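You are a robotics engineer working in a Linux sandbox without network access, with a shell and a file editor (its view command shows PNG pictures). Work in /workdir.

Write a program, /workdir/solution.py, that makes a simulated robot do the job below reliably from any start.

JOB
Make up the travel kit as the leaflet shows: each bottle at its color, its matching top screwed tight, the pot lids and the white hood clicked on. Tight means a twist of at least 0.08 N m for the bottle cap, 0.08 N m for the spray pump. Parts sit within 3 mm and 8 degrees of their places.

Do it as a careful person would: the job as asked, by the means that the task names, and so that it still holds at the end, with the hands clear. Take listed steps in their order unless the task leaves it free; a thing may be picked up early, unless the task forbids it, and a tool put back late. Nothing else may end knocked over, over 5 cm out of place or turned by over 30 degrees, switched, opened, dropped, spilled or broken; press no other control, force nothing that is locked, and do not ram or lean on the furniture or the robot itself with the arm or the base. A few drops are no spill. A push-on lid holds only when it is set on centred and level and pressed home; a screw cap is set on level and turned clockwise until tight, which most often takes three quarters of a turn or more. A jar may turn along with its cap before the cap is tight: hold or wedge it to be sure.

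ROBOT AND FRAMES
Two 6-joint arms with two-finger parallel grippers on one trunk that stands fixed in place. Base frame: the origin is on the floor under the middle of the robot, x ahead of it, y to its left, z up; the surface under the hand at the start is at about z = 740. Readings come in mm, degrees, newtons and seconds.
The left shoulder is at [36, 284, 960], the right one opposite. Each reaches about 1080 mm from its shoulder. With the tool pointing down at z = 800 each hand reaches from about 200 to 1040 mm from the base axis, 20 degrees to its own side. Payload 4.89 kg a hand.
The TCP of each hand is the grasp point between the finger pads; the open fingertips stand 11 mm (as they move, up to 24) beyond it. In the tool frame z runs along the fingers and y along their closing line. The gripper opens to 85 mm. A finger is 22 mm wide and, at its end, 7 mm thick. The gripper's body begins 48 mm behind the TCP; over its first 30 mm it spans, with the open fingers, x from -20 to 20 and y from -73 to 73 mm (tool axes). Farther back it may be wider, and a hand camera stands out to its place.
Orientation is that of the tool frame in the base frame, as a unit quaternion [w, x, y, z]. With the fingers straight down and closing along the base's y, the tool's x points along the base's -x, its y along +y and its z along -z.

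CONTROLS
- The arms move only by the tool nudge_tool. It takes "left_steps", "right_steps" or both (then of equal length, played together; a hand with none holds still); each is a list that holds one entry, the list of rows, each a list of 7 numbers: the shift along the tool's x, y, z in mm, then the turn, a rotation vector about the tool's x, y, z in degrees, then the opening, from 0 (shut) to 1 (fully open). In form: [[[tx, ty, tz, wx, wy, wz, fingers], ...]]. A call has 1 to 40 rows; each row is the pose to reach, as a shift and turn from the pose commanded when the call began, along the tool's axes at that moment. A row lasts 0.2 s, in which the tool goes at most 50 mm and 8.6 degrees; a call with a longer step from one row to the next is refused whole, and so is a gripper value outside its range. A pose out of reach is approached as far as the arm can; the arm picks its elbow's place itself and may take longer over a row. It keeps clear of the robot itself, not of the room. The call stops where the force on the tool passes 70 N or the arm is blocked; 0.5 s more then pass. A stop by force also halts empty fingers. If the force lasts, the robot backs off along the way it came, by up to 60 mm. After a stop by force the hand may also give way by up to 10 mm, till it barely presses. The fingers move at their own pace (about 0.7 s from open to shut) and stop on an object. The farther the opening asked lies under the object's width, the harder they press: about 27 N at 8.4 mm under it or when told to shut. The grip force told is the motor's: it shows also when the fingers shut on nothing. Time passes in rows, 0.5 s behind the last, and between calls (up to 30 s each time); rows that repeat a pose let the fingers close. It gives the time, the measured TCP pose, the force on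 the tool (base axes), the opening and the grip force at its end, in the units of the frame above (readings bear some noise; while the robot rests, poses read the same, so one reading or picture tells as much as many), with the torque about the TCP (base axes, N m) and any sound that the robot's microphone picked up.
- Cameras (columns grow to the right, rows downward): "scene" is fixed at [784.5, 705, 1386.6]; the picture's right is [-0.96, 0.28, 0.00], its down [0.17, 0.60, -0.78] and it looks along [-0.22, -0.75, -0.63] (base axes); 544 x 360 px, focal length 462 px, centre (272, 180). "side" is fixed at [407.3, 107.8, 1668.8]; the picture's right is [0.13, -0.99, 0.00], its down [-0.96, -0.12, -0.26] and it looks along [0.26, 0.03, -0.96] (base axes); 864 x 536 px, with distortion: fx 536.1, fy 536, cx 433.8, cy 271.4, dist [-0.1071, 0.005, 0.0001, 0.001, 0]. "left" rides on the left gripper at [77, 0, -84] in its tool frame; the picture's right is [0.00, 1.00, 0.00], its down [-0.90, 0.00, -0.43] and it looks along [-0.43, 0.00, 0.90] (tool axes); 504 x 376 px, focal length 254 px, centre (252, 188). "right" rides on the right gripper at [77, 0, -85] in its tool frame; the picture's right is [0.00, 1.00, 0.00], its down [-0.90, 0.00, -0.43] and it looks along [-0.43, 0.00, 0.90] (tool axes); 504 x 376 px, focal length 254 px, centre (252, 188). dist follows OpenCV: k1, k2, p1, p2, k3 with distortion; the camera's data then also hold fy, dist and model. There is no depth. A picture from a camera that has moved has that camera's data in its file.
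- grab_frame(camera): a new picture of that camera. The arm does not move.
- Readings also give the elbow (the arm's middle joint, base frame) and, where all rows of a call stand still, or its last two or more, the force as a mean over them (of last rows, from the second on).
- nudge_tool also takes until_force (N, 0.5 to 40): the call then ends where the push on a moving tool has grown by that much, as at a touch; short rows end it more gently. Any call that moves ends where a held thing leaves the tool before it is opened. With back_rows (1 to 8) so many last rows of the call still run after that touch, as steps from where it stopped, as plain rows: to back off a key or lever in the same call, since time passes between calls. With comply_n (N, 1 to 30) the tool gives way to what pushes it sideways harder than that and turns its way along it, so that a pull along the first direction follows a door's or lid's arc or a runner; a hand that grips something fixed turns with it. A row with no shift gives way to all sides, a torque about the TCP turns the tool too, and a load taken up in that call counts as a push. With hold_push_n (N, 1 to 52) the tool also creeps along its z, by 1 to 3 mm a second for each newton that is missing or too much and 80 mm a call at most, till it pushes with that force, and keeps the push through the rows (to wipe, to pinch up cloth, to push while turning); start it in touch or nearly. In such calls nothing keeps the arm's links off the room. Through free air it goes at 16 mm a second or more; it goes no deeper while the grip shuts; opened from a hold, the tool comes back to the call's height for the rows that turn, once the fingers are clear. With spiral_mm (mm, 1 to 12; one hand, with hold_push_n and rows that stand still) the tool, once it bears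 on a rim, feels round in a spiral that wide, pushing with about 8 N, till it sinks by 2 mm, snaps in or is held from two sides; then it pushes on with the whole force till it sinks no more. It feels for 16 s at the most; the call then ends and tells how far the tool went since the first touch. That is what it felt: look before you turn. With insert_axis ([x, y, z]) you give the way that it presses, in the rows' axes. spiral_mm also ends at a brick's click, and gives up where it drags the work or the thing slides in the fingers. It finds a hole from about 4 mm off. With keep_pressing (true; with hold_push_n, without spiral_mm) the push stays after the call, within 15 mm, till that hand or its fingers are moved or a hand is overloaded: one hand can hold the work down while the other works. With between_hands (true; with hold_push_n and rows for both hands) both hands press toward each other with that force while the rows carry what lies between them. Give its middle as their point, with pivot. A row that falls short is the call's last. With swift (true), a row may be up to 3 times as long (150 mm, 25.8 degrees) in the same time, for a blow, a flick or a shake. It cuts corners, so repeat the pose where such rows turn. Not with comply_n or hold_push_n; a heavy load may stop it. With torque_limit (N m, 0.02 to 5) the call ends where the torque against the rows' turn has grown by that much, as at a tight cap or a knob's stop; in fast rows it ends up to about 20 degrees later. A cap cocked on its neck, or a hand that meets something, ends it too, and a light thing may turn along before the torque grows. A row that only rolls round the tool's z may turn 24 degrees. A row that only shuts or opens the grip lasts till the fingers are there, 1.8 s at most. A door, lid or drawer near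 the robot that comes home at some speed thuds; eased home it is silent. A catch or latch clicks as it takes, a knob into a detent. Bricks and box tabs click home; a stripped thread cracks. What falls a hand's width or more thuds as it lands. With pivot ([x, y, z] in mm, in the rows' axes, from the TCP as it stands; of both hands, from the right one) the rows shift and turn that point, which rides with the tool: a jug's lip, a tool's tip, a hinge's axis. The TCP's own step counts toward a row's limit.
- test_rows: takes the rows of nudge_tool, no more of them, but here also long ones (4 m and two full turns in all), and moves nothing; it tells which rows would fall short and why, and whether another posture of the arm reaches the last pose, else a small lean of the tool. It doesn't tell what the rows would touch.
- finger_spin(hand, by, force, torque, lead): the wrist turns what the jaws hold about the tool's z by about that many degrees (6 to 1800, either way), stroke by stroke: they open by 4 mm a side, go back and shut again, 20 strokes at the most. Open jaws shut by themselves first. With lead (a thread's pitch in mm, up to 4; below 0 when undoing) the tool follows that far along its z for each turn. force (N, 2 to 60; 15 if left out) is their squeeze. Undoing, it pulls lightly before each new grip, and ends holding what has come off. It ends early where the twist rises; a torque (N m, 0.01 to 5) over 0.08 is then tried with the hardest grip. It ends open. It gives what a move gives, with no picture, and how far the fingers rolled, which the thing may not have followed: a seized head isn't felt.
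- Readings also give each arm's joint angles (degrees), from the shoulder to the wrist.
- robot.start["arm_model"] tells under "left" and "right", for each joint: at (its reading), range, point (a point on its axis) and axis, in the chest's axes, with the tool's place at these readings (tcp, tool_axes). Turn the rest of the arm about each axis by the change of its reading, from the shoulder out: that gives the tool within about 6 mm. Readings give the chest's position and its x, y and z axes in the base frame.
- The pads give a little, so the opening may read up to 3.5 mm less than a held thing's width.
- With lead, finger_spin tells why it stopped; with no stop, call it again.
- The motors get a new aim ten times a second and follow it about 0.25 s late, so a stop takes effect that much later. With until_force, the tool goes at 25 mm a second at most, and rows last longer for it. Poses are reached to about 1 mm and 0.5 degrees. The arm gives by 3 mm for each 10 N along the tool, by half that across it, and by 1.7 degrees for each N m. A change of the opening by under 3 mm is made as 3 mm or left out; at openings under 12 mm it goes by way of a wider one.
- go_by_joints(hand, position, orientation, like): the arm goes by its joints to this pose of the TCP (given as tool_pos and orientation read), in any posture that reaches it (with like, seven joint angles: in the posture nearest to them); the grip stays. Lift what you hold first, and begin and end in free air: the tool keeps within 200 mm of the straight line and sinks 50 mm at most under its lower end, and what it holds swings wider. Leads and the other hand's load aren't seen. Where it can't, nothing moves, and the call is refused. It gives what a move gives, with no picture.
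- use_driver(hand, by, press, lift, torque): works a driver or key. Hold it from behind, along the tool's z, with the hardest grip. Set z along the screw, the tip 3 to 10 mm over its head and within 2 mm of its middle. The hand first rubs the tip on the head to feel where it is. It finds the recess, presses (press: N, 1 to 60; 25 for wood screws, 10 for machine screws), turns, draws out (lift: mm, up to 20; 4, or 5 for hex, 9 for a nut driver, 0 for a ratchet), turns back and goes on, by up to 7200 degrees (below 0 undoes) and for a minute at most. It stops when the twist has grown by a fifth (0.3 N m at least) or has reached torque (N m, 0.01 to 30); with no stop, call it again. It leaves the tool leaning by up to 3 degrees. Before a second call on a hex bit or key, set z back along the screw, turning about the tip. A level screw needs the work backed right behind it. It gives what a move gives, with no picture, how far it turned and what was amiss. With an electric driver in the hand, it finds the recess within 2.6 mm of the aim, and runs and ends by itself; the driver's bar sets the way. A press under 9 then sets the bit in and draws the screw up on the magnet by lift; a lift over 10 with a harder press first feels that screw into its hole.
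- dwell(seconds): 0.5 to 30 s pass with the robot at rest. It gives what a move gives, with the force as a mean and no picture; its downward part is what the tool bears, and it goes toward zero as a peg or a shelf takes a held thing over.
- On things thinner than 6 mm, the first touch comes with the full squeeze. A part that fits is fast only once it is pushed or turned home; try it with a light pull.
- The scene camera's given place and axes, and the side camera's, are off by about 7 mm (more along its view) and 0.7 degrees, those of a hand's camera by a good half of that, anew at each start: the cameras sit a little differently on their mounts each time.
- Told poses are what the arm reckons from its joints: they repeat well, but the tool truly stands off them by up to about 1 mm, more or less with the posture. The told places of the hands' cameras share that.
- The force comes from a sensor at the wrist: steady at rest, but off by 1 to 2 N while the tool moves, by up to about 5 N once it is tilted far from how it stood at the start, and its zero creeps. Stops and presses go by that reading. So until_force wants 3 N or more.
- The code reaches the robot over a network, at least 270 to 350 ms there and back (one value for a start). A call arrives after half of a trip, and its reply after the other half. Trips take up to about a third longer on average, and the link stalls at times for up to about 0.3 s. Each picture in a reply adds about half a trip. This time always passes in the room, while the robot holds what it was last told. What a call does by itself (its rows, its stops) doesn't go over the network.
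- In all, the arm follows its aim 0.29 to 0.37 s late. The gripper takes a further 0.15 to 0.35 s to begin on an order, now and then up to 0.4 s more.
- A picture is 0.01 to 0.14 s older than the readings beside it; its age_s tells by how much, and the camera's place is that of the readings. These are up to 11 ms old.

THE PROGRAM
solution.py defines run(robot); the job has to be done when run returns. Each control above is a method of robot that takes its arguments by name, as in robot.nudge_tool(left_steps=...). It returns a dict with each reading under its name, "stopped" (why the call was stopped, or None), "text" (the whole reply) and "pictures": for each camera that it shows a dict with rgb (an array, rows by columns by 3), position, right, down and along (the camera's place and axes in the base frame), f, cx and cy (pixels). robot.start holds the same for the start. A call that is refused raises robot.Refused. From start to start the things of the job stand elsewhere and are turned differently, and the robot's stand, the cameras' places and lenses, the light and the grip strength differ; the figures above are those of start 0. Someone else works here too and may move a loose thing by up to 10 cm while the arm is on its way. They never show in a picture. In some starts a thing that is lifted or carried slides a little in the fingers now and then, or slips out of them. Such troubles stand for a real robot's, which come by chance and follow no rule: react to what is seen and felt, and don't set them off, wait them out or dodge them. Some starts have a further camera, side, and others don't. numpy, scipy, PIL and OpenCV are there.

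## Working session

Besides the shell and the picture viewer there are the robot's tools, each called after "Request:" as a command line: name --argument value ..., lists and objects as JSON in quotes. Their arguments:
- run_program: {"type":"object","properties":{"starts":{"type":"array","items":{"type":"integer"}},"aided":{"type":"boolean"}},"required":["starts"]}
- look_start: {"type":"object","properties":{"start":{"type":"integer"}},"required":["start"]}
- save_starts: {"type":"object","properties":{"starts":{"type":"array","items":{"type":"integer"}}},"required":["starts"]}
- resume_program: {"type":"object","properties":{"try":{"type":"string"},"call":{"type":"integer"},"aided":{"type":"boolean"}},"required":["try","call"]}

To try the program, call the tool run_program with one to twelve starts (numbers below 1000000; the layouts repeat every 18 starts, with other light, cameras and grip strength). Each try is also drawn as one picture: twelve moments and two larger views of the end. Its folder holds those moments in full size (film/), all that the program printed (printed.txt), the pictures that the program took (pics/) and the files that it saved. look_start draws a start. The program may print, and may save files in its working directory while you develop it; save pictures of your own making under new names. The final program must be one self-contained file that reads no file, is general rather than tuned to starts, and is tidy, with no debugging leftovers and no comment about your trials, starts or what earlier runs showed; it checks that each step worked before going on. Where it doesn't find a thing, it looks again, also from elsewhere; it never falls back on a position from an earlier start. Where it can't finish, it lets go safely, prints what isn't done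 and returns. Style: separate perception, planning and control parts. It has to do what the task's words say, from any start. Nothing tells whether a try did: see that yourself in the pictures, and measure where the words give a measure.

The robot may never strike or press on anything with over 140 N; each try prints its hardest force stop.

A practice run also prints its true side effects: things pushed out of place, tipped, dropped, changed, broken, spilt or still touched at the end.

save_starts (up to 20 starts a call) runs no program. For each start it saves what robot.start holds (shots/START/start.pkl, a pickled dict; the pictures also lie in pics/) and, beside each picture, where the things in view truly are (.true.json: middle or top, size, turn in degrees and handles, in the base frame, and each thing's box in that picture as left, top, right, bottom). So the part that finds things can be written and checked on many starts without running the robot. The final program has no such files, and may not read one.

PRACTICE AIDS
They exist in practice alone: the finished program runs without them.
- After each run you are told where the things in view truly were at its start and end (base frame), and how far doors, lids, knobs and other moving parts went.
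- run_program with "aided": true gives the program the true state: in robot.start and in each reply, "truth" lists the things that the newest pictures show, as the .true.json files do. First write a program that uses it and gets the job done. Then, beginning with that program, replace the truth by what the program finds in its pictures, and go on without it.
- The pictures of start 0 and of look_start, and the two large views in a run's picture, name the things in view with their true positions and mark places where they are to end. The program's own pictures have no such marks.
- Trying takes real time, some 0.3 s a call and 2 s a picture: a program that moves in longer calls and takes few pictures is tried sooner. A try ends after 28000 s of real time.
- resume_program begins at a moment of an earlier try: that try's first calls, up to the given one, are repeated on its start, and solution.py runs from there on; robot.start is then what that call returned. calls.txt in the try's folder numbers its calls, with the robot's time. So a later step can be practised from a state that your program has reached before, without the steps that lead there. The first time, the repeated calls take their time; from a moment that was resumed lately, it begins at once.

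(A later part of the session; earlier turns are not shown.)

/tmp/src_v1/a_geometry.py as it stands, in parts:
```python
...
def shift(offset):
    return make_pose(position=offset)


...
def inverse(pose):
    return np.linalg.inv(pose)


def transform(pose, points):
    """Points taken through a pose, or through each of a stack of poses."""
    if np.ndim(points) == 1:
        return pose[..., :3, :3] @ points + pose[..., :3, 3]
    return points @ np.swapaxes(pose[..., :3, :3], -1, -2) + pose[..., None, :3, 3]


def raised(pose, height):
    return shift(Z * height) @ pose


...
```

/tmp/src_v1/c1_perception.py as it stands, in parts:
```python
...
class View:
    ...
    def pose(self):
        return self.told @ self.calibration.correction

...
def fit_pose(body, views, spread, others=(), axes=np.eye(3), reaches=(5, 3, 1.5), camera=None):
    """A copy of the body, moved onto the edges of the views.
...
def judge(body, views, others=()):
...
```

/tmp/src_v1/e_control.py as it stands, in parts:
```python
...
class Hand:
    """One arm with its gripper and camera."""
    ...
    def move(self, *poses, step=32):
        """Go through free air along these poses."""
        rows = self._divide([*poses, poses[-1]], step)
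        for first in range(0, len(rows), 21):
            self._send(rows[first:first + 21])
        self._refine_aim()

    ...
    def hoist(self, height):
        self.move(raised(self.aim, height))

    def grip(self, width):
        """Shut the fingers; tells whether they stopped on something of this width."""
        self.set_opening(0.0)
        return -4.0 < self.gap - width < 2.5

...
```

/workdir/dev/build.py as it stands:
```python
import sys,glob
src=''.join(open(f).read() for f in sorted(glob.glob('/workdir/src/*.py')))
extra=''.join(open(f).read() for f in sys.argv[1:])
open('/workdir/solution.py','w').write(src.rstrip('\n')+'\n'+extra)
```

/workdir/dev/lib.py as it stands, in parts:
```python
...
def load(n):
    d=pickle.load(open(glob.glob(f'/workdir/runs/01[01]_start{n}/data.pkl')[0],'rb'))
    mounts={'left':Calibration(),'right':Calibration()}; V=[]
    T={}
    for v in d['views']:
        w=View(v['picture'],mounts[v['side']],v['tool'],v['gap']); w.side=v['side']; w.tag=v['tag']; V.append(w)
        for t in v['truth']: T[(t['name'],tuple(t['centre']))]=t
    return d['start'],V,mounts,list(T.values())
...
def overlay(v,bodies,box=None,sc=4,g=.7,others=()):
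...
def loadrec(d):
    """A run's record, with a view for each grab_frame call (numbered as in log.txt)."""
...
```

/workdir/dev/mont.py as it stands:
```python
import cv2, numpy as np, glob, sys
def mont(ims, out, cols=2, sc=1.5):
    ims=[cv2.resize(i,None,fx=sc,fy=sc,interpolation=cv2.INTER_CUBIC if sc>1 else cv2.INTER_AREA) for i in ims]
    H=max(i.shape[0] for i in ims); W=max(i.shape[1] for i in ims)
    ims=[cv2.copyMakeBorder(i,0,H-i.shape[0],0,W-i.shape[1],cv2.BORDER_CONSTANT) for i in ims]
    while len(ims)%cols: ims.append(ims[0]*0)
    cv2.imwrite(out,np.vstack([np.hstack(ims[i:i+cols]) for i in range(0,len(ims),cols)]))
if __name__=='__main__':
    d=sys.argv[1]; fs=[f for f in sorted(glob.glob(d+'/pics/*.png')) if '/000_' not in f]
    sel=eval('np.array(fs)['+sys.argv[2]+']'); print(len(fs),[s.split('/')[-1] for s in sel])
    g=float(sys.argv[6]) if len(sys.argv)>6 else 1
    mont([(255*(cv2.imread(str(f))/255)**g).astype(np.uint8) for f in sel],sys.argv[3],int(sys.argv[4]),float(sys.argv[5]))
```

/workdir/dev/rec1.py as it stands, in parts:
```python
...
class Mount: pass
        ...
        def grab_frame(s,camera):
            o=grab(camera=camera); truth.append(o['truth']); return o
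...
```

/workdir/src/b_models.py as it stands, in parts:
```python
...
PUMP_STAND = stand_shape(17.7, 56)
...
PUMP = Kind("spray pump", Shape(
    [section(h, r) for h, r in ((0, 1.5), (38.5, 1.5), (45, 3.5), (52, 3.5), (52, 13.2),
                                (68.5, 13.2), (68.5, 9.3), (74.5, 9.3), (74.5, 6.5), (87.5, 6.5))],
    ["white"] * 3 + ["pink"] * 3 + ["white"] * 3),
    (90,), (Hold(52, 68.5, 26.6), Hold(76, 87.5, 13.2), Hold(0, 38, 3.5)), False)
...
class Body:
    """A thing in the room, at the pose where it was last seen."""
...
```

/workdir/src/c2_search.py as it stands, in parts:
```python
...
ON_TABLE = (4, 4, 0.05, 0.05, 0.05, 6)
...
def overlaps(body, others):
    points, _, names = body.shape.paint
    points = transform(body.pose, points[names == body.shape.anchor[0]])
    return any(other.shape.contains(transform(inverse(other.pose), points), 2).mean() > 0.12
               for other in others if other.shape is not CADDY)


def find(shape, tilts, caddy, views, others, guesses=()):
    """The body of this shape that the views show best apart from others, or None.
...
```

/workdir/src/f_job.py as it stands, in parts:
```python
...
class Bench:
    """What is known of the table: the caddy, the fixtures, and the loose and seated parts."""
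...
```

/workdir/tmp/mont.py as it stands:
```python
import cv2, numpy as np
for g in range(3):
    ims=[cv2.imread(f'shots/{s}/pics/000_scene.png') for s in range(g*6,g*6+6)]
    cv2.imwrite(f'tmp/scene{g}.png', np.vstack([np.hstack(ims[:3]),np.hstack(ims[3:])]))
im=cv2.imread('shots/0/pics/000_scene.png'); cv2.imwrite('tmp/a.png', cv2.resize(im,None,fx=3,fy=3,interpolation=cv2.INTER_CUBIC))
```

```bash
cd /workdir; sed -n '3,22p' runs/015_start4/log.txt | cut -c1-420; echo ...; sed -n '124,140p' runs/015_start4/log.txt | cut -c1-300; echo; sed -n '3,4p' runs/015_start5/log.txt | cut -c1-700;  echo; sed -n '3p;124,131p' runs/015_start12/log.txt | cut -c1-600
```

```text
[39 89] survey 21s 6 3 teal bottle [-209.   29.   39.] t0 0.58; yellow bottle [-130.  -59.   39.] t0 0.59; pink bottle [-124.   46.   39.] t0 0.65; teal cap [  89. -126.    8.] t0 0.81; yellow cap [  -3. -114.    8.] t0 0.79; pot lid [125. -64.   6.] t0 0.89; pot lid [ 163. -153.    6.] t0 0.84; funnel [-280. -123.   22.] t0 0.65; spray pump [152.  51.  13.] t90 0.69; pot [-192. -121.   13.] t0 0.66; pot [-105. -149.
[39 89] PLAN teal bottle 0.2s direct cost 1.3 arm 0 w 34 open 49 lean/yaw [(0, 74), (0, 45)] tip [ 0.   0.  36.5]
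[41 116]   track teal bottle True e0.64 c0.86 s0.9 d [-0.3 -1.2 -0. ] err [-0.1 -0.8 -0.4] tilt 0
[43 121]   feel 5 False above goal [ 0.1 -0.1 -0.1] F [0.6 0.4 0.4]
[44 121]   track teal bottle True e0.69 c0.87 s0.9 d [ 0.1 -0.7 -0. ] err [-0.1 -1.5 -0.4] tilt 0
[45 124]   grip True 33.9 29.6
[46 124]   track teal bottle True e0.68 c0.81 s0.7 d [-0.1 -0.5  0. ] err [-0.1 -1.5 -0.4] tilt 0
[46 124]   inhand e0.67 c0.81 s0.7 (([ 0.2, -0. , -0.3]), ([-0. ,  0.1,  0. ]), 'err [-0.1 -1.5 -0.4] tilt 0', 'err [-0.1 -1.3 -0.1] tilt 0')
[48 128]   inhand e0.65 c0.75 s0.7 (([ 1.2,  0.1, -1.3]), ([-0. ,  0.1,  0. ]), 'err [-1.6 -1.8  0.2] tilt 0', 'err [-0.7 -1.   1.5] tilt 0')
[48 128]   carried err [-0.8 -1.2  1.2] tilt 0
[48 128] SETBACK the caddy is not where it was
[50 139]   feel 4 True above goal [0.1 0.1 1.9] F [0.8 0.2 1.5]
[64 165] survey 1s 6 3 yellow bottle [-130.  -59.   39.] t0 0.60; pink bottle [-124.   46.   39.] t0 0.66; teal cap [  89. -126.    8.] t0 0.82; yellow cap [  -3. -114.    8.] t0 0.81; pot lid [125. -64.   6.] t0 0.88; pot lid [ 162. -153.    6.] t0 0.84; funnel [-280. -123.   22.] t0 0.68; spray pump [152.  51.  13.] t90 0.69; pot [-192. -121.   13.] t0 0.71; pot [-105. -149.   13.] t0 0.67; hood [178.  -9.  12.] t0
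[64 165] PLAN teal bottle 0.0s direct cost 1.3 arm 0 w 34 open 49 lean/yaw [(0, 75), (0, 45)] tip [ 0.   0.  36.5]
[66 171]   track teal bottle True e0.63 c0.87 s0.9 d [-0.2 -1.3  0. ] err [-0.  -1.4 -0.4] tilt 0
[68 176]   feel 5 False above goal [0.  0.  0.2] F [0.9 0.4 0.6]
[69 176]   track teal bottle True e0.70 c0.87 s0.9 d [-0.1 -0.4 -0. ] err [-0.2 -1.8 -0.4] tilt 0
[70 179]   grip True 33.9 29.7
[71 179]   track teal bottle True e0.66 c0.86 s0.7 d [-0.3 -0.4  0. ] err [-0.3 -1.7 -0.4] tilt 0
[71 179]   inhand e0.67 c0.86 s0.7 (([ 0.2, -0.1, -0.3]), ([-0.,  0., -0.]), 'err [-0.3 -1.7 -0.4] tilt 0', 'err [-0.3 -1.5 -0.1] tilt 0')
...
[204 578]   grip True 26.2 30.1
[205 580]   feel 4 True above goal [-0.5 -0.3  2.5] F [ 0.5 -0.5  1.8]
[206 631]     finger_spin ['fingers rolled: 675.0', 'strokes: 6', 'stopped: the twist at the wrist rose to the torque asked for']
[209 634]   track spray pump True e0.50 c0.91 s0.6 d [-2.1  1.   0. ] err [-1.2 -0.3 -0.3] tilt 0
[209 634] PLAN hood 0.1s direct cost 1.6 arm 0 w 24 open 39 lean/yaw [(0, 105), (0, 130)] tip [0.  0.  6.5]
[211 638]   track hood False e0.01 c0.00 s1.0 d [0. 0. 0.] err [ 64.4 -27.8  -0.6] tilt 0
[211 638] SETBACK the hood is not where it was
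[224 662]   track hood False e0.02 c0.00 s3.7 d [0. 0. 0.] err [ 64.4 -27.8  -0.6] tilt 0
[224 662] survey 1s 6 3 pot lid [125. -63.   6.] t0 0.89; pot lid [ 163. -152.    6.] t0 0.84; funnel [-279. -123.   22.] t0 0.66; pot [-192. -121.   14.] t0 0.69; pot [-105. -149.   14.] t0 0.65; hood [205. -74.  12.] t0 0.76 MISSING []
[224 662] PLAN hood 0.1s direct cost 1.6 arm 0 w 24 open 39 lean/yaw [(0, -14), (0, 130)] tip [0.  0.  6.5]
[227 671]   track hood True e0.78 c0.97 s1.0 d [ 0.6  0.3 -0. ] err [-0.8 -0.3 -0.6] tilt 0
[229 676]   feel 5 False above goal [ 0.3  0.1 -0.2] F [ 0.7 -0.9  1.1]
[230 676]   track hood True e0.66 c0.95 s1.0 d [-0.6 -0.5  0. ] err [-1.4 -0.8 -0.6] tilt 0
[231 678]   grip True 24.1 29.8
[232 678]   track hood True e0.49 c0.80 s0.5 d [-0.6  0.1 -0. ] err [-1.1 -0.  -0.6] tilt 1
[232 678]   inhand e0.56 c0.66 s0.4 (([-2.2,  0.1,  2.4]), ([-0. ,  4.1, -0. ]), 'err [-1.1 -0.  -0.6] tilt 1', 'err [-3.2  0.5 -3. ] tilt 1')
[235 686]   inhand e0.58 c0.99 s0.5 (([-0.4, -0.1,  0.9]), ([ 0. ,  0.7, -0. ]), 'err [ 1.5 -1.9 -3. ] tilt 1', 'err [ 1.7 -2.2 -3.8] tilt 1')

[39 88] survey 22s 6 3 teal bottle [-218.   64.   39.] t0 0.65; yellow bottle [-129.  -39.   39.] t0 0.68; pink bottle [-119.   39.   39.] t0 0.64; teal cap [ 187. -142.    8.] t0 0.87; yellow cap [   1. -129.    8.] t0 0.85; pot lid [140. -35.   6.] t0 0.91; pot lid [ 103. -137.    6.] t0 0.85; funnel [-199.   -4.   22.] t0 0.73; pot [-186. -186.   13.] t0 0.78; pot [-120. -107.   13.] t0 0.74; hood [125.  70.  12.] t0 0.76 MISSING ['spray pump']
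[55 146] survey 2s 12 3 teal bottle [-217.   64.   39.] t0 0.64; yellow bottle [-129.  -39.   39.] t0 0.70; pink bottle [-119.   39.   39.] t0 0.66; teal cap [ 186. -142.    8.] t0 0.87; yellow cap [   1. -129.    8.] t0 0.82; pot lid [140. -34.   6.] t0 0.90; pot lid [ 103. -136.    6.] t0 0.83; funnel [-199.   -4.   22.] t0 0.75; pot [-186. -186.   13.] t0 0.74; pot [-120. -107.   13.] t0 0.73; hood [125.  70.  12.] t0 0.74; spray pump [198.  51.  48.] t0 0.74 MISSING []

[42 101] survey 22s 6 2 teal bottle [-195.   13.   39.] t0 0.54; yellow bottle [-128.  -70.   39.] t0 0.60; pink bottle [-131.   12.   39.] t0 0.60; teal cap [156. -39.   8.] t0 0.81; yellow cap [-118. -142.    8.] t0 0.78; pot lid [ 104. -162.    6.] t0 0.91; pot lid [ 186. -148.    6.] t0 0.81; funnel [-218.  -54.   22.] t0 0.65; spray pump [113.  21.  13.] t90 0.64; pot [ -29. -102.   13.] t0 0.69; pot [-209. -134.   13.] t0 0.69; hood [115.  65.  12.] t0 0.67 MISSING []
[195 652]   track hood True e0.95 c0.99 s1.0 d [ 1.  -0.6  0. ] err [ 1.4 -0.2 -0.9] tilt 0
[195 652] PLAN pot 0.1s direct cost 3.1 arm 1 w 37 open 52 lean/yaw [(0, -54), (0, 135)] tip [ 0.   0.  12.5]
[198 660]   track pot False e0.01 c0.00 s0.8 d [0. 0. 0.] err [ 85.9 -31.   -0.7] tilt 0
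[198 660] SETBACK the pot is not where it was
[212 688]   track pot False e0.01 c0.00 s4.9 d [0. 0. 0.] err [ 85.9 -31.   -0.7] tilt 0
[212 688] survey 4s 6 3 pot lid [ 106. -160.    6.] t0 0.88; pot lid [ 188. -147.    6.] t0 0.82; funnel [-217.  -56.   22.] t0 0.70; pot [-207. -136.   13.] t0 0.71; pot [  11. -185.   13.] t0 0.72 MISSING []
[212 688] PLAN pot 0.1s direct cost 3.1 arm 1 w 37 open 52 lean/yaw [(0, -170), (0, 135)] tip [ 0.   0.  12.5]
[214 697]   track pot True e0.73 c0.80 s0.8 d [1.  0.1 0. ] err [ 1.4  0.9 -0.7] tilt 0
```

```bash
cd /workdir; grep -n "snap\|feel 27\|PLAN pot lid" runs/015_start4/log.txt | cut -c1-200; tail -30 runs/015_start4/log.txt | cut -c1-200
```

```text
146:[245 710]     nudge_tool ['heard: snap']
147:[245 710]   feel 27.0 True above goal [ 1.1 -0.9 19.1] F [-0.4  0.2  4.4]
173:[280 778] PLAN pot lid 0.1s direct cost 3.3 arm 0 w 40 open 54 lean/yaw [(0, 23), (0, 134)] tip [0.  0.  2.5]
186:[299 820]     nudge_tool ['heard: snap']
187:[299 820]   feel 27.0 True above goal [ 1.1 -0.2 21.4] F [ 1.2 -1.   4.8]
189:[302 824] PLAN pot lid 0.1s direct cost 3.3 arm 0 w 40 open 54 lean/yaw [(0, -4), (0, 139)] tip [0.  0.  2.5]
201:[317 855]     nudge_tool ['heard: snap']
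203:[323 869]   feel 27.0 True above goal [ 0.9 -0.4 22.7] F [-0.1 -0.5  3.4]
[299 820]   feel 27.0 True above goal [ 1.1 -0.2 21.4] F [ 1.2 -1.   4.8]
[302 824]   track pot lid True e0.76 c0.99 s1.0 d [ 0.6 -0.1  0. ] err [ 0.1 -1.3 -0.4] tilt 0
[302 824] PLAN pot lid 0.1s direct cost 3.3 arm 0 w 40 open 54 lean/yaw [(0, -4), (0, 139)] tip [0.  0.  2.5]
[305 831]   track pot lid True e0.76 c0.98 s1.0 d [0.7 0.2 0. ] err [-0.8 -0.3 -0.4] tilt 0
[307 836]   feel 5 False above goal [-0.1  0.  -0.7] F [ 0.3 -0.8  1.2]
[308 836]   track pot lid True e0.74 c0.99 s1.0 d [-0.  -0.5  0. ] err [-0.8 -0.8 -0.4] tilt 0
[309 839]   grip True 39.5 29.9
[310 839]   track pot lid True e0.76 c0.98 s0.6 d [ 0.1 -0.1  0. ] err [-0.9 -0.4 -0.4] tilt 0
[310 839]   inhand e0.78 c0.98 s0.7 (([-0.1,  0.1,  0.2]), ([ 0. , -1.1, -0. ]), 'err [-0.9 -0.4 -0.4] tilt 0', 'err [-1.  -0.5 -0.5] tilt 0')
[313 847]   inhand e0.69 c0.97 s0.6 (([ 0.5, -0.2, -0.2]), ([0. , 0.2, 0. ]), 'err [ 0.1 -0.5 -0.4] tilt 0', 'err [-0.4 -0.4 -0.2] tilt 0')
[313 847]   carried err [-0.1 -0.5 -0.3] tilt 0
[313 847]   caddy e0.52 c0.58 s0.5 d [ 0.  -0.1 -0. ] yaw -135.29
[313 847]   track pot True e0.70 c0.95 s0.7 d [0.  0.4 0. ] err [-0.1 -0.7 -0.1] tilt 0
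[316 853]   feel 4 True above goal [ 0.6 -0.2  7.6] F [ 0.4 -0.8  2.1]
[317 855]     nudge_tool ['heard: snap']
[320 858]   track pot lid True e0.77 c0.99 s1.0 d [-0.1 -0.4  0. ] err [-0.2 -1.1 -0.4] tilt 0
[323 869]   feel 27.0 True above goal [ 0.9 -0.4 22.7] F [-0.1 -0.5  3.4]
[326 872]   track pot lid True e0.68 c0.99 s1.0 d [ 1.4 -1.1  0. ] err [ 0.3 -1.2 -1.4] tilt 0
[326 872] PLAN funnel 0.2s direct cost 3.7 arm 0 w 35 open 50 lean/yaw [(0, -168), (0, 134)] tip [ 0.   0.  31.5]
[328 878]   track funnel True e0.72 c0.98 s0.8 d [ 0.5 -0.3  0. ] err [ 0.1 -0.2 -0.4] tilt 0
[330 883]   feel 5 False above goal [-0.6  0.4 -0.4] F [ 0.4 -0.8  1.2]
[331 883]   track funnel True e0.72 c0.96 s0.9 d [0.8 0.2 0. ] err [ 0.9 -0.  -0.4] tilt 0
[332 886]   grip True 34.3 29.3
[333 886]   track funnel True e0.63 c0.93 s0.6 d [1.3 0.3 0. ] err [ 0.8 -0.5 -0.4] tilt 0
[333 886]   inhand e0.67 c0.92 s0.6 (([ 0.4, -0.1, -0.3]), ([-0. ,  0.7,  0. ]), 'err [ 0.8 -0.5 -0.4] tilt 0', 'err [ 0.4 -0.7 -0. ] tilt 0')
[335 890]   inhand e0.57 c0.98 s0.6 (([ 0.8, -0.1, -0.8]), ([-0. ,  0.3,  0. ]), 'err [-0.  -0.1  0.4] tilt 0', 'err [-0.6  0.3  1.1] tilt 0')
[335 890]   carried err [ 0.3 -0.4  0. ] tilt 0
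[335 890]   caddy e0.57 c0.69 s0.5 d [-0.1 -0.2 -0. ] yaw -135.30
[338 897]   feel 4 True above goal [-0.1  0.1  6. ] F [ 0.4 -0.6  2. ]
[341 900]   track funnel True e0.67 c0.98 s0.8 d [-0.6 -0.   0. ] err [-0.1 -0.5 -0.4] tilt 0
```

```bash
cd /workdir; cat > /tmp/a.py <<'E'
exec(open('/workdir/dev/lib.py').read())
st,rec,V,caddy=loadrec('015_start4')
for i in list(range(293,302))+list(range(313,326)):
    k,kw,o=rec[i]
    t=[(t['centre'],t['tilt']) for t in o.get('truth',[]) if t['name']=='pot lid']
    rows=kw.get('left_steps')
    print(i+1,k,{a:b for a,b in kw.items() if 'steps' not in a},len(rows[0]) if rows else '',np.round(rows[0][-1],1) if rows else '',o.get('left_tool_pos'),o.get('left_wrist_force'),o.get('left_finger_gap'),[l for l in o['text'].split('\n') if l.startswith(('heard','stopped'))],t)
print(rec[315][2]['text']); print(rec[316][2]['text'])
v=V[48]; b=Bench(); 
print(judge(caddy,[v]))
cv2.imwrite('/tmp/m.png',overlay(v,[caddy],sc=2))
E
python3 /tmp/a.py | cut -c1-330; tail -40 runs/015_start4/printed.txt | cut -c1-250
```

```text
294 nudge_tool {} 3 [ -0.   -0.  -55.   -0.    0.    0.    0.6] [593.3, 17.2, 858.3] [0.0, -0.6, 0.8] 47.6 [] [([355.0, -48.0, 746.0], 0), ([593.0, 18.0, 785.0], 0)]
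295 nudge_tool {} 4 [ 0.1 -0.  18.8 -0.  -0.  -1.   0.6] [592.7, 17.1, 839.9] [0.2, -0.4, 1.5] 47.6 [] [([355.0, -48.0, 746.0], 0), ([593.0, 18.0, 785.0], 0)]
296 grab_frame {'camera': 'left'}   None None None [] [([355.0, -48.0, 746.0], 0), ([593.0, 18.0, 785.0], 0)]
297 nudge_tool {} 1 [ 0. -0.  0.  0. -0. -0.  0.] [592.8, 17.1, 839.9] [0.4, -0.3, 1.5] 0.0 [] [([355.0, -48.0, 746.0], 0), ([593.0, 18.0, 785.0], 0)]
298 nudge_tool {} 2 [-0.1 -0.5 20.  -0.  -0.  -0.1  0. ] [593.1, 17.1, 820.2] [0.1, -0.8, 1.3] 0.0 [] [([355.0, -48.0, 746.0], 0), ([593.0, 18.0, 785.0], 0)]
299 nudge_tool {'until_force': 27.0} 39 [ 0.  -0.1 27.  -0.  -0.  -0.   0. ] [593.7, 16.7, 814.2] [1.2, -1.0, 4.8] 0.0 ['heard: snap', "stopped in row 29 (left hand): the force on the tool changed by as much as was asked; the commanded pose now lies on the row's line, as far along as the tool got"] [([355.0, -48.0, 746.0], 0), (
300 nudge_tool {} 2 [  0.   -0.1 -25.6   0.    0.    0.    0. ] [592.8, 17.2, 838.5] [0.1, -0.8, 0.8] 0.0 [] [([355.0, -48.0, 746.0], 0), ([593.0, 18.0, 784.0], 0)]
301 nudge_tool {} 1 [ 0.   0.   0.   0.  -0.  -0.   0.6] [592.8, 17.2, 838.4] [0.2, -0.7, 0.9] 47.2 [] [([355.0, -48.0, 746.0], 0), ([593.0, 18.0, 784.0], 0)]
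302 grab_frame {'camera': 'left'}   None None None [] [([355.0, -48.0, 746.0], 0), ([593.0, 18.0, 784.0], 0)]
314 nudge_tool {} 2 [ 0.1  0.1 -0.  -0.  -0.  -0.1  0. ] [516.0, -58.8, 872.3] [0.0, -0.6, 0.6] 39.5 [] [([516.0, -58.0, 854.0], 0), ([593.0, 18.0, 784.0], 0)]
315 nudge_tool {} 3 [-0.  -0.  57.3 -0.  -0.  -0.   0. ] [516.2, -58.9, 814.8] [0.1, -0.9, 1.3] 39.5 [] [([516.0, -58.0, 796.0], 0), ([593.0, 18.0, 784.0], 0)]
316 nudge_tool {'until_force': 4} 10 [ 0.  -0.  19.4 -0.  -0.  -0.   0. ] [516.5, -59.0, 803.6] [0.4, -0.8, 2.1] 39.5 ["stopped in row 9 (left hand): the force on the tool changed by as much as was asked; the commanded pose now lies on the row's line, as far along as the tool got"] [([516.0, -59.0, 785.0], 0), ([593.0, 18.0, 784
317 nudge_tool {} 1 [ 0.   0.   0.  -0.   0.  -0.   0.6] [516.5, -59.0, 803.6] [0.2, -0.6, 1.2] 47.9 ['heard: snap'] [([516.0, -58.0, 785.0], 0), ([593.0, 18.0, 784.0], 0)]
318 nudge_tool {} 3 [ -0.   -0.  -55.   -0.    0.   -0.    0.6] [516.1, -59.0, 858.5] [0.4, -0.8, 0.8] 47.9 [] [([516.0, -58.0, 785.0], 0), ([593.0, 18.0, 784.0], 0)]
319 nudge_tool {} 4 [ 0.2  0.1 18.8 -0.  -0.   3.6  0.6] [515.9, -59.0, 839.6] [0.0, -0.5, 1.2] 47.9 [] [([516.0, -58.0, 785.0], 0), ([593.0, 18.0, 784.0], 0)]
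320 grab_frame {'camera': 'left'}   None None None [] [([516.0, -58.0, 785.0], 0), ([593.0, 18.0, 784.0], 0)]
321 nudge_tool {} 1 [ 0.  0. -0. -0. -0. -0.  0.] [515.9, -59.1, 839.7] [0.1, -0.7, 1.2] 0.0 [] [([516.0, -58.0, 785.0], 0), ([593.0, 18.0, 784.0], 0)]
322 nudge_tool {} 2 [-0.2 -0.3 20.  -0.   0.  -0.   0. ] [515.9, -58.9, 819.1] [0.2, -1.1, 1.2] 0.0 [] [([516.0, -58.0, 785.0], 0), ([593.0, 18.0, 784.0], 0)]
323 nudge_tool {'until_force': 27.0} 39 [-0.  -0.  26.9 -0.   0.  -0.   0. ] [516.7, -59.5, 815.5] [-0.1, -0.5, 3.4] 0.0 ["stopped in row 27 (left hand): the force on the tool changed by as much as was asked; the commanded pose now lies on the row's line, as far along as the tool got"] [([517.0, -59.0, 785.0], 0), ([593.0, 17.0,
324 nudge_tool {} 2 [ -0.   -0.  -24.3   0.    0.    0.    0. ] [515.7, -59.3, 838.4] [0.1, -0.9, 1.2] 0.0 [] [([517.0, -59.0, 785.0], 0), ([593.0, 17.0, 784.0], 0)]
325 nudge_tool {} 1 [-0.  -0.   0.   0.   0.  -0.   0.6] [515.5, -59.4, 838.3] [0.1, -0.2, 1.1] 47.6 [] [([517.0, -59.0, 785.0], 0), ([593.0, 17.0, 784.0], 0)]
326 grab_frame {'camera': 'left'}   None None None [] [([517.0, -59.0, 785.0], 0), ([593.0, 17.0, 784.0], 0)]
time: 853.1
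left_tool_pos: [516.5, -59.0, 803.6]
left_orientation: [-0.001, 0.354, 0.935, 0.0]
left_wrist_force: [0.4, -0.8, 2.1]
left_torque: [0.1, 0.01, 0.01]
left_finger_gap: 39.5
left_gripper_force: 29.5
left_joint angles: [34.7, 36.3, 0.0, 94.6, 130.8, 89.9, -6.9]
left_elbow: [263.0, 271.1, 1302.0]
right_tool_pos: [350.2, -420.4, 1150.1]
right_orientation: [0.0, -0.001, 1.0, -0.001]
right_wrist_force: [-0.6, 0.0, -0.2]
right_torque: [-0.01, -0.1, 0.05]
right_finger_gap: 85.0
right_gripper_force: 0.1
right_joint angles: [-27.5, -32.4, 0.0, 111.7, 79.3, 90.1, -27.5]
right_elbow: [-138.9, -308.9, 1319.0]
left joints allow a turn about the tool's z of: [160.0, -180.0]
chest position: [-0.0, -0.1, 960.1]
chest axes: [[1.0, 0.0, 0.0], [0.0, 1.0, 0.0], [0.0, 0.0, 1.0]]
stopped in row 9 (left hand): the force on the tool changed by as much as was asked; the commanded pose now lies on the row's line, as far along as the tool got
time: 854.7
left_tool_pos: [516.5, -59.0, 803.6]
left_orientation: [-0.001, 0.354, 0.935, 0.0]
left_wrist_force: [0.2, -0.6, 1.2]
left_mean force: [0.19, -0.63, 1.32]
left_torque: [0.08, 0.02, 0.0]
left_finger_gap: 47.9
left_gripper_force: 0.0
left_joint angles: [34.7, 36.3, 0.0, 94.6, 130.8, 89.9, -6.9]
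left_elbow: [263.0, 271.1, 1302.0]
right_tool_pos: [350.2, -420.4, 1150.1]
right_orientation: [0.0, -0.001, 1.0, -0.001]
right_wrist_force: [-0.6, -0.2, -0.4]
right_mean force: [-0.48, 0.03, -0.31]
right_torque: [0.01, -0.08, 0.05]
right_finger_gap: 85.0
right_gripper_force: 0.0
right_joint angles: [-27.5, -32.4, 0.0, 111.7, 79.3, 90.1, -27.5]
right_elbow: [-138.9, -308.9, 1319.0]
left joints allow a turn about the tool's z of: [160.0, -180.0]
chest position: [-0.0, -0.1, 960.1]
chest axes: [[1.0, 0.0, 0.0], [0.0, 1.0, 0.0], [0.0, 0.0, 1.0]]
heard: snap
Verdict(edges=np.float64(0.3371686555091535), colour=np.float64(0.4166666666666667), seen=np.float64(0.852905569007264), evidence=np.float64(-6.6414870362512595))
teal bottle: the caddy is not where it was; looking again
hood: the hood is not where it was; looking again
The travel kit is made up.
cpu 41
```

View /tmp/m.png

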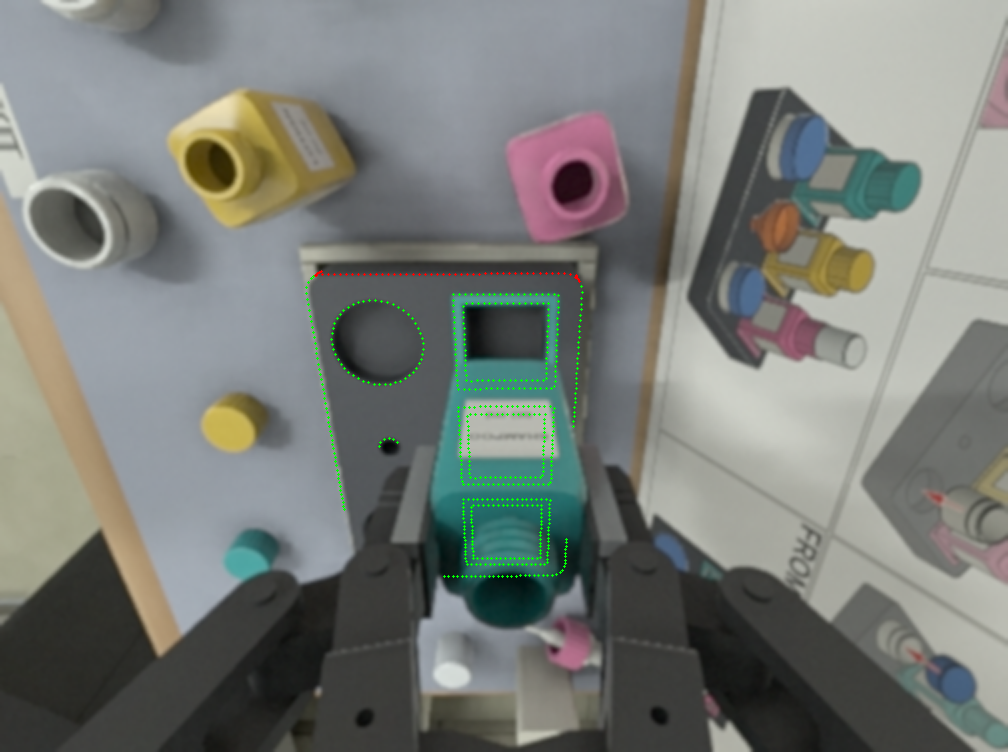

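```bash
cd /workdir; sed -n '320,332p' runs/015_start4/calls.txt | cut -c1-150; cat > /tmp/pull.py <<'E'

def run(robot):
    h=Hand(robot,'left')
    def show(tag):
        o=robot.grab_frame(camera='left')
        print(tag,h.pose[:3,3],h.gap,h.force,h.sounds,[(t['name'],t['centre'],t['tilt']) for t in o['truth'] if 'pot' in t['name']])
    show('start')
    h.opening=50
    h.move(shift(np.array([516.3,-58.8,803.5])-h.aim[:3,3])@h.aim)
    print(h.grip(39.5)); show('grip')
    h.hoist(6); show('up6')
    h.hoist(20); show('up26')
E
python3 dev/build.py /tmp/pull.py
```

```text
320 858.6 s grab_frame
321 861.3 s nudge_tool
322 862.7 s nudge_tool
323 869.1 s nudge_tool
324 870.6 s nudge_tool
325 872.5 s nudge_tool
326 872.9 s grab_frame
327 877.5 s nudge_tool
328 877.9 s grab_frame
329 879.5 s nudge_tool
330 882.8 s nudge_tool
331 883.1 s grab_frame
332 885.6 s nudge_tool
```

Request:
resume_program --try "015_start4" --call 325 --aided true

```text
start 4: the program ran to its end; ended at 882 s after 8 calls; force stops 0; side effects: tk lid0 is still touched; picture: runs/016_start4/film.png
truly, at the start (base frame, mm): square shampoo bottle middle [745.0, 85.0, 779.0], turned -107.0 degrees; square lotion bottle middle [627.0, 91.0, 779.0], turned -110.0 degrees; square spray bottle middle [697.0, 13.0, 779.0], turned 63.0 degrees; little pot middle [628.0, 179.0, 753.0], turned -46.0 degrees; little pot middle [547.0, 138.0, 753.0], turned 178.0 degrees; little funnel middle [688.0, 243.0, 762.0], turned -145.0 degrees; bottle cap middle [426.0, -15.0, 748.0], turned -42.0 degrees; bottle cap middle [499.0, 41.0, 748.0], turned 65.0 degrees; spray pump middle [506.0, -185.0, 753.0], turned -164.0 degrees; pump hood middle [445.0, -160.0, 752.0],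 turned -2.0 degrees; pot lid middle [355.0, -48.0, 746.0], turned 146.0 degrees; pot lid middle [444.0, -85.0, 746.0], turned -47.0 degrees; travel kit leaflet middle [717.0, -181.0, 873.0], turned -135.0 degrees; kit caddy middle [578.0, -42.0, 754.0], turned -135.0 degrees; filter cap middle [877.0, 272.0, 884.0], turned -70.0 degrees
truly, at the end (base frame, mm): square shampoo bottle middle [633.0, -22.0, 785.0], turned -137.0 degrees; square lotion bottle middle [595.0, -60.0, 785.0], turned -135.0 degrees; square spray bottle middle [557.0, -98.0, 785.0], turned 45.0 degrees; little pot middle [517.0, -59.0, 797.0], turned -169.0 degrees; little pot middle [593.0, 17.0, 771.0], turned 28.0 degrees; little funnel middle [688.0, 243.0, 762.0], turned -145.0 degrees; bottle cap middle [633.0, -22.0, 821.0], turned -174.0 degrees; bottle cap middle [595.0, -60.0, 821.0], turned -85.0 degrees; spray pump middle [557.0, -98.0, 804.0], turned -157.0 degrees; pump hood middle [557.0, -98.0, 842.0], turned 134.0 degrees; pot lid middle [517.0, -59.0, 811.0], turned -70.0 degrees; pot lid middle [593.0, 17.0, 784.0], turned 56.0 degrees; kit caddy middle [577.0, -42.0, 754.0], turned -135.0 degrees; travel kit leaflet middle [717.0, -181.0, 873.0], turned -135.0 degrees; scrap tray middle [806.0, 158.0, 753.0], turned -135.0 degrees
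start [515.5 -59.4 838.4] 47.6 [ 0.1 -0.2  1.1] [] [('little pot', [517.0, -59.0, 771.0], 0), ('little pot', [593.0, 17.0, 771.0], 0), ('pot lid', [517.0, -59.0, 785.0], 0), ('pot lid', [593.0, 17.0, 784.0], 0)]
True
grip [516.4 -58.7 803.8] 39.9 [ 0.4 -0.5  1.7] [] [('little pot', [517.0, -59.0, 771.0], 0), ('little pot', [593.0, 17.0, 771.0], 0), ('pot lid', [517.0, -59.0, 785.0], 0), ('pot lid', [593.0, 17.0, 784.0], 0)]
up6 [516.1 -58.7 809.9] 39.9 [ 0.2 -0.7  0.8] [] [('little pot', [517.0, -59.0, 778.0], 0), ('little pot', [593.0, 17.0, 771.0], 0), ('pot lid', [517.0, -59.0, 792.0], 0), ('pot lid', [593.0, 17.0, 784.0], 0)]
up26 [516.2 -58.5 829.4] 39.9 [ 0.2 -0.9  0.5] [] [('little pot', [517.0, -59.0, 797.0], 0), ('little pot', [593.0, 17.0, 771.0], 0), ('pot lid', [517.0, -59.0, 811.0], 0), ('pot lid', [593.0, 17.0, 784.0], 0)]
```

```bash
cd /workdir; cp -r src /tmp/src_v2; cat > /tmp/a.py <<'E'
exec(open('/workdir/dev/lib.py').read())
for d in ('015_start4','015_start5','015_start12','014_start1','014_start3'):
    st,rec=pickle.load(open(f'/workdir/runs/{d}/rec.pkl','rb'))[:2]
    print(d,[(o['fingers rolled'],o['strokes']) for k,kw,o in rec if k=='finger_spin'])
print([k for k in [o for k,kw,o in rec if k=='finger_spin'][0]])
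st,rec,V,caddy=loadrec('015_start5')
vs=[v for i,v in V.items() if i<=39][12:]
print(len(vs))
stand=find(PUMP_STAND,(0,),caddy,vs,[]); print(transform(inverse(caddy.pose),stand.centre),judge(stand,vs))
p=Body(PUMP.shape,raised(stand.pose,4)); f=fit_pose(p,vs,ON_TABLE,[caddy,stand]); print(judge(f,vs,[caddy,stand]),overlaps(f,[stand]),[round(judge(f,[v],[caddy,stand]).seen,2) for v in vs])
cv2.imwrite('/tmp/m.png',np.vstack([np.hstack([overlay(v,[f],sc=1,others=[stand]) for v in vs[i:i+3]]) for i in (0,3)]))
E
python3 /tmp/a.py
```

```text
015_start4 [(717.0, 7), (734.0, 7), (675.0, 6)]
015_start5 [(731.0, 7), (739.0, 7), (732.0, 7)]
015_start12 [(717.0, 7), (735.0, 7), (710.0, 7)]
014_start1 [(744.0, 7), (723.0, 7), (732.0, 7)]
014_start3 [(727.0, 7), (733.0, 7), (733.0, 7)]
['stopped', 'text', 'time', 'left_tool_pos', 'left_orientation', 'left_wrist_force', 'left_mean force', 'left_torque', 'left_finger_gap', 'left_gripper_force', 'left_joint angles', 'left_elbow', 'right_tool_pos', 'right_orientation', 'right_wrist_force', 'right_mean force', 'right_torque', 'right_finger_gap', 'right_gripper_force', 'right_joint angles', 'right_elbow', 'chest position', 'chest axes', 'fingers rolled', 'strokes', 'truth', 'pictures']
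6
[198.05  50.4   28.  ] Verdict(edges=np.float64(0.6718530631995883), colour=np.float64(0.8356960385031841), seen=np.float64(2.241665711994501), evidence=np.float64(66.16298343298722))
Verdict(edges=np.float64(0.753141688868262), colour=np.float64(0.9067468167085088), seen=np.float64(0.5828698553948832), evidence=np.float64(36.792581979994964)) False [np.float64(0.58), 0.0, 0.0, 0.0, 0.0, 0.0]
```

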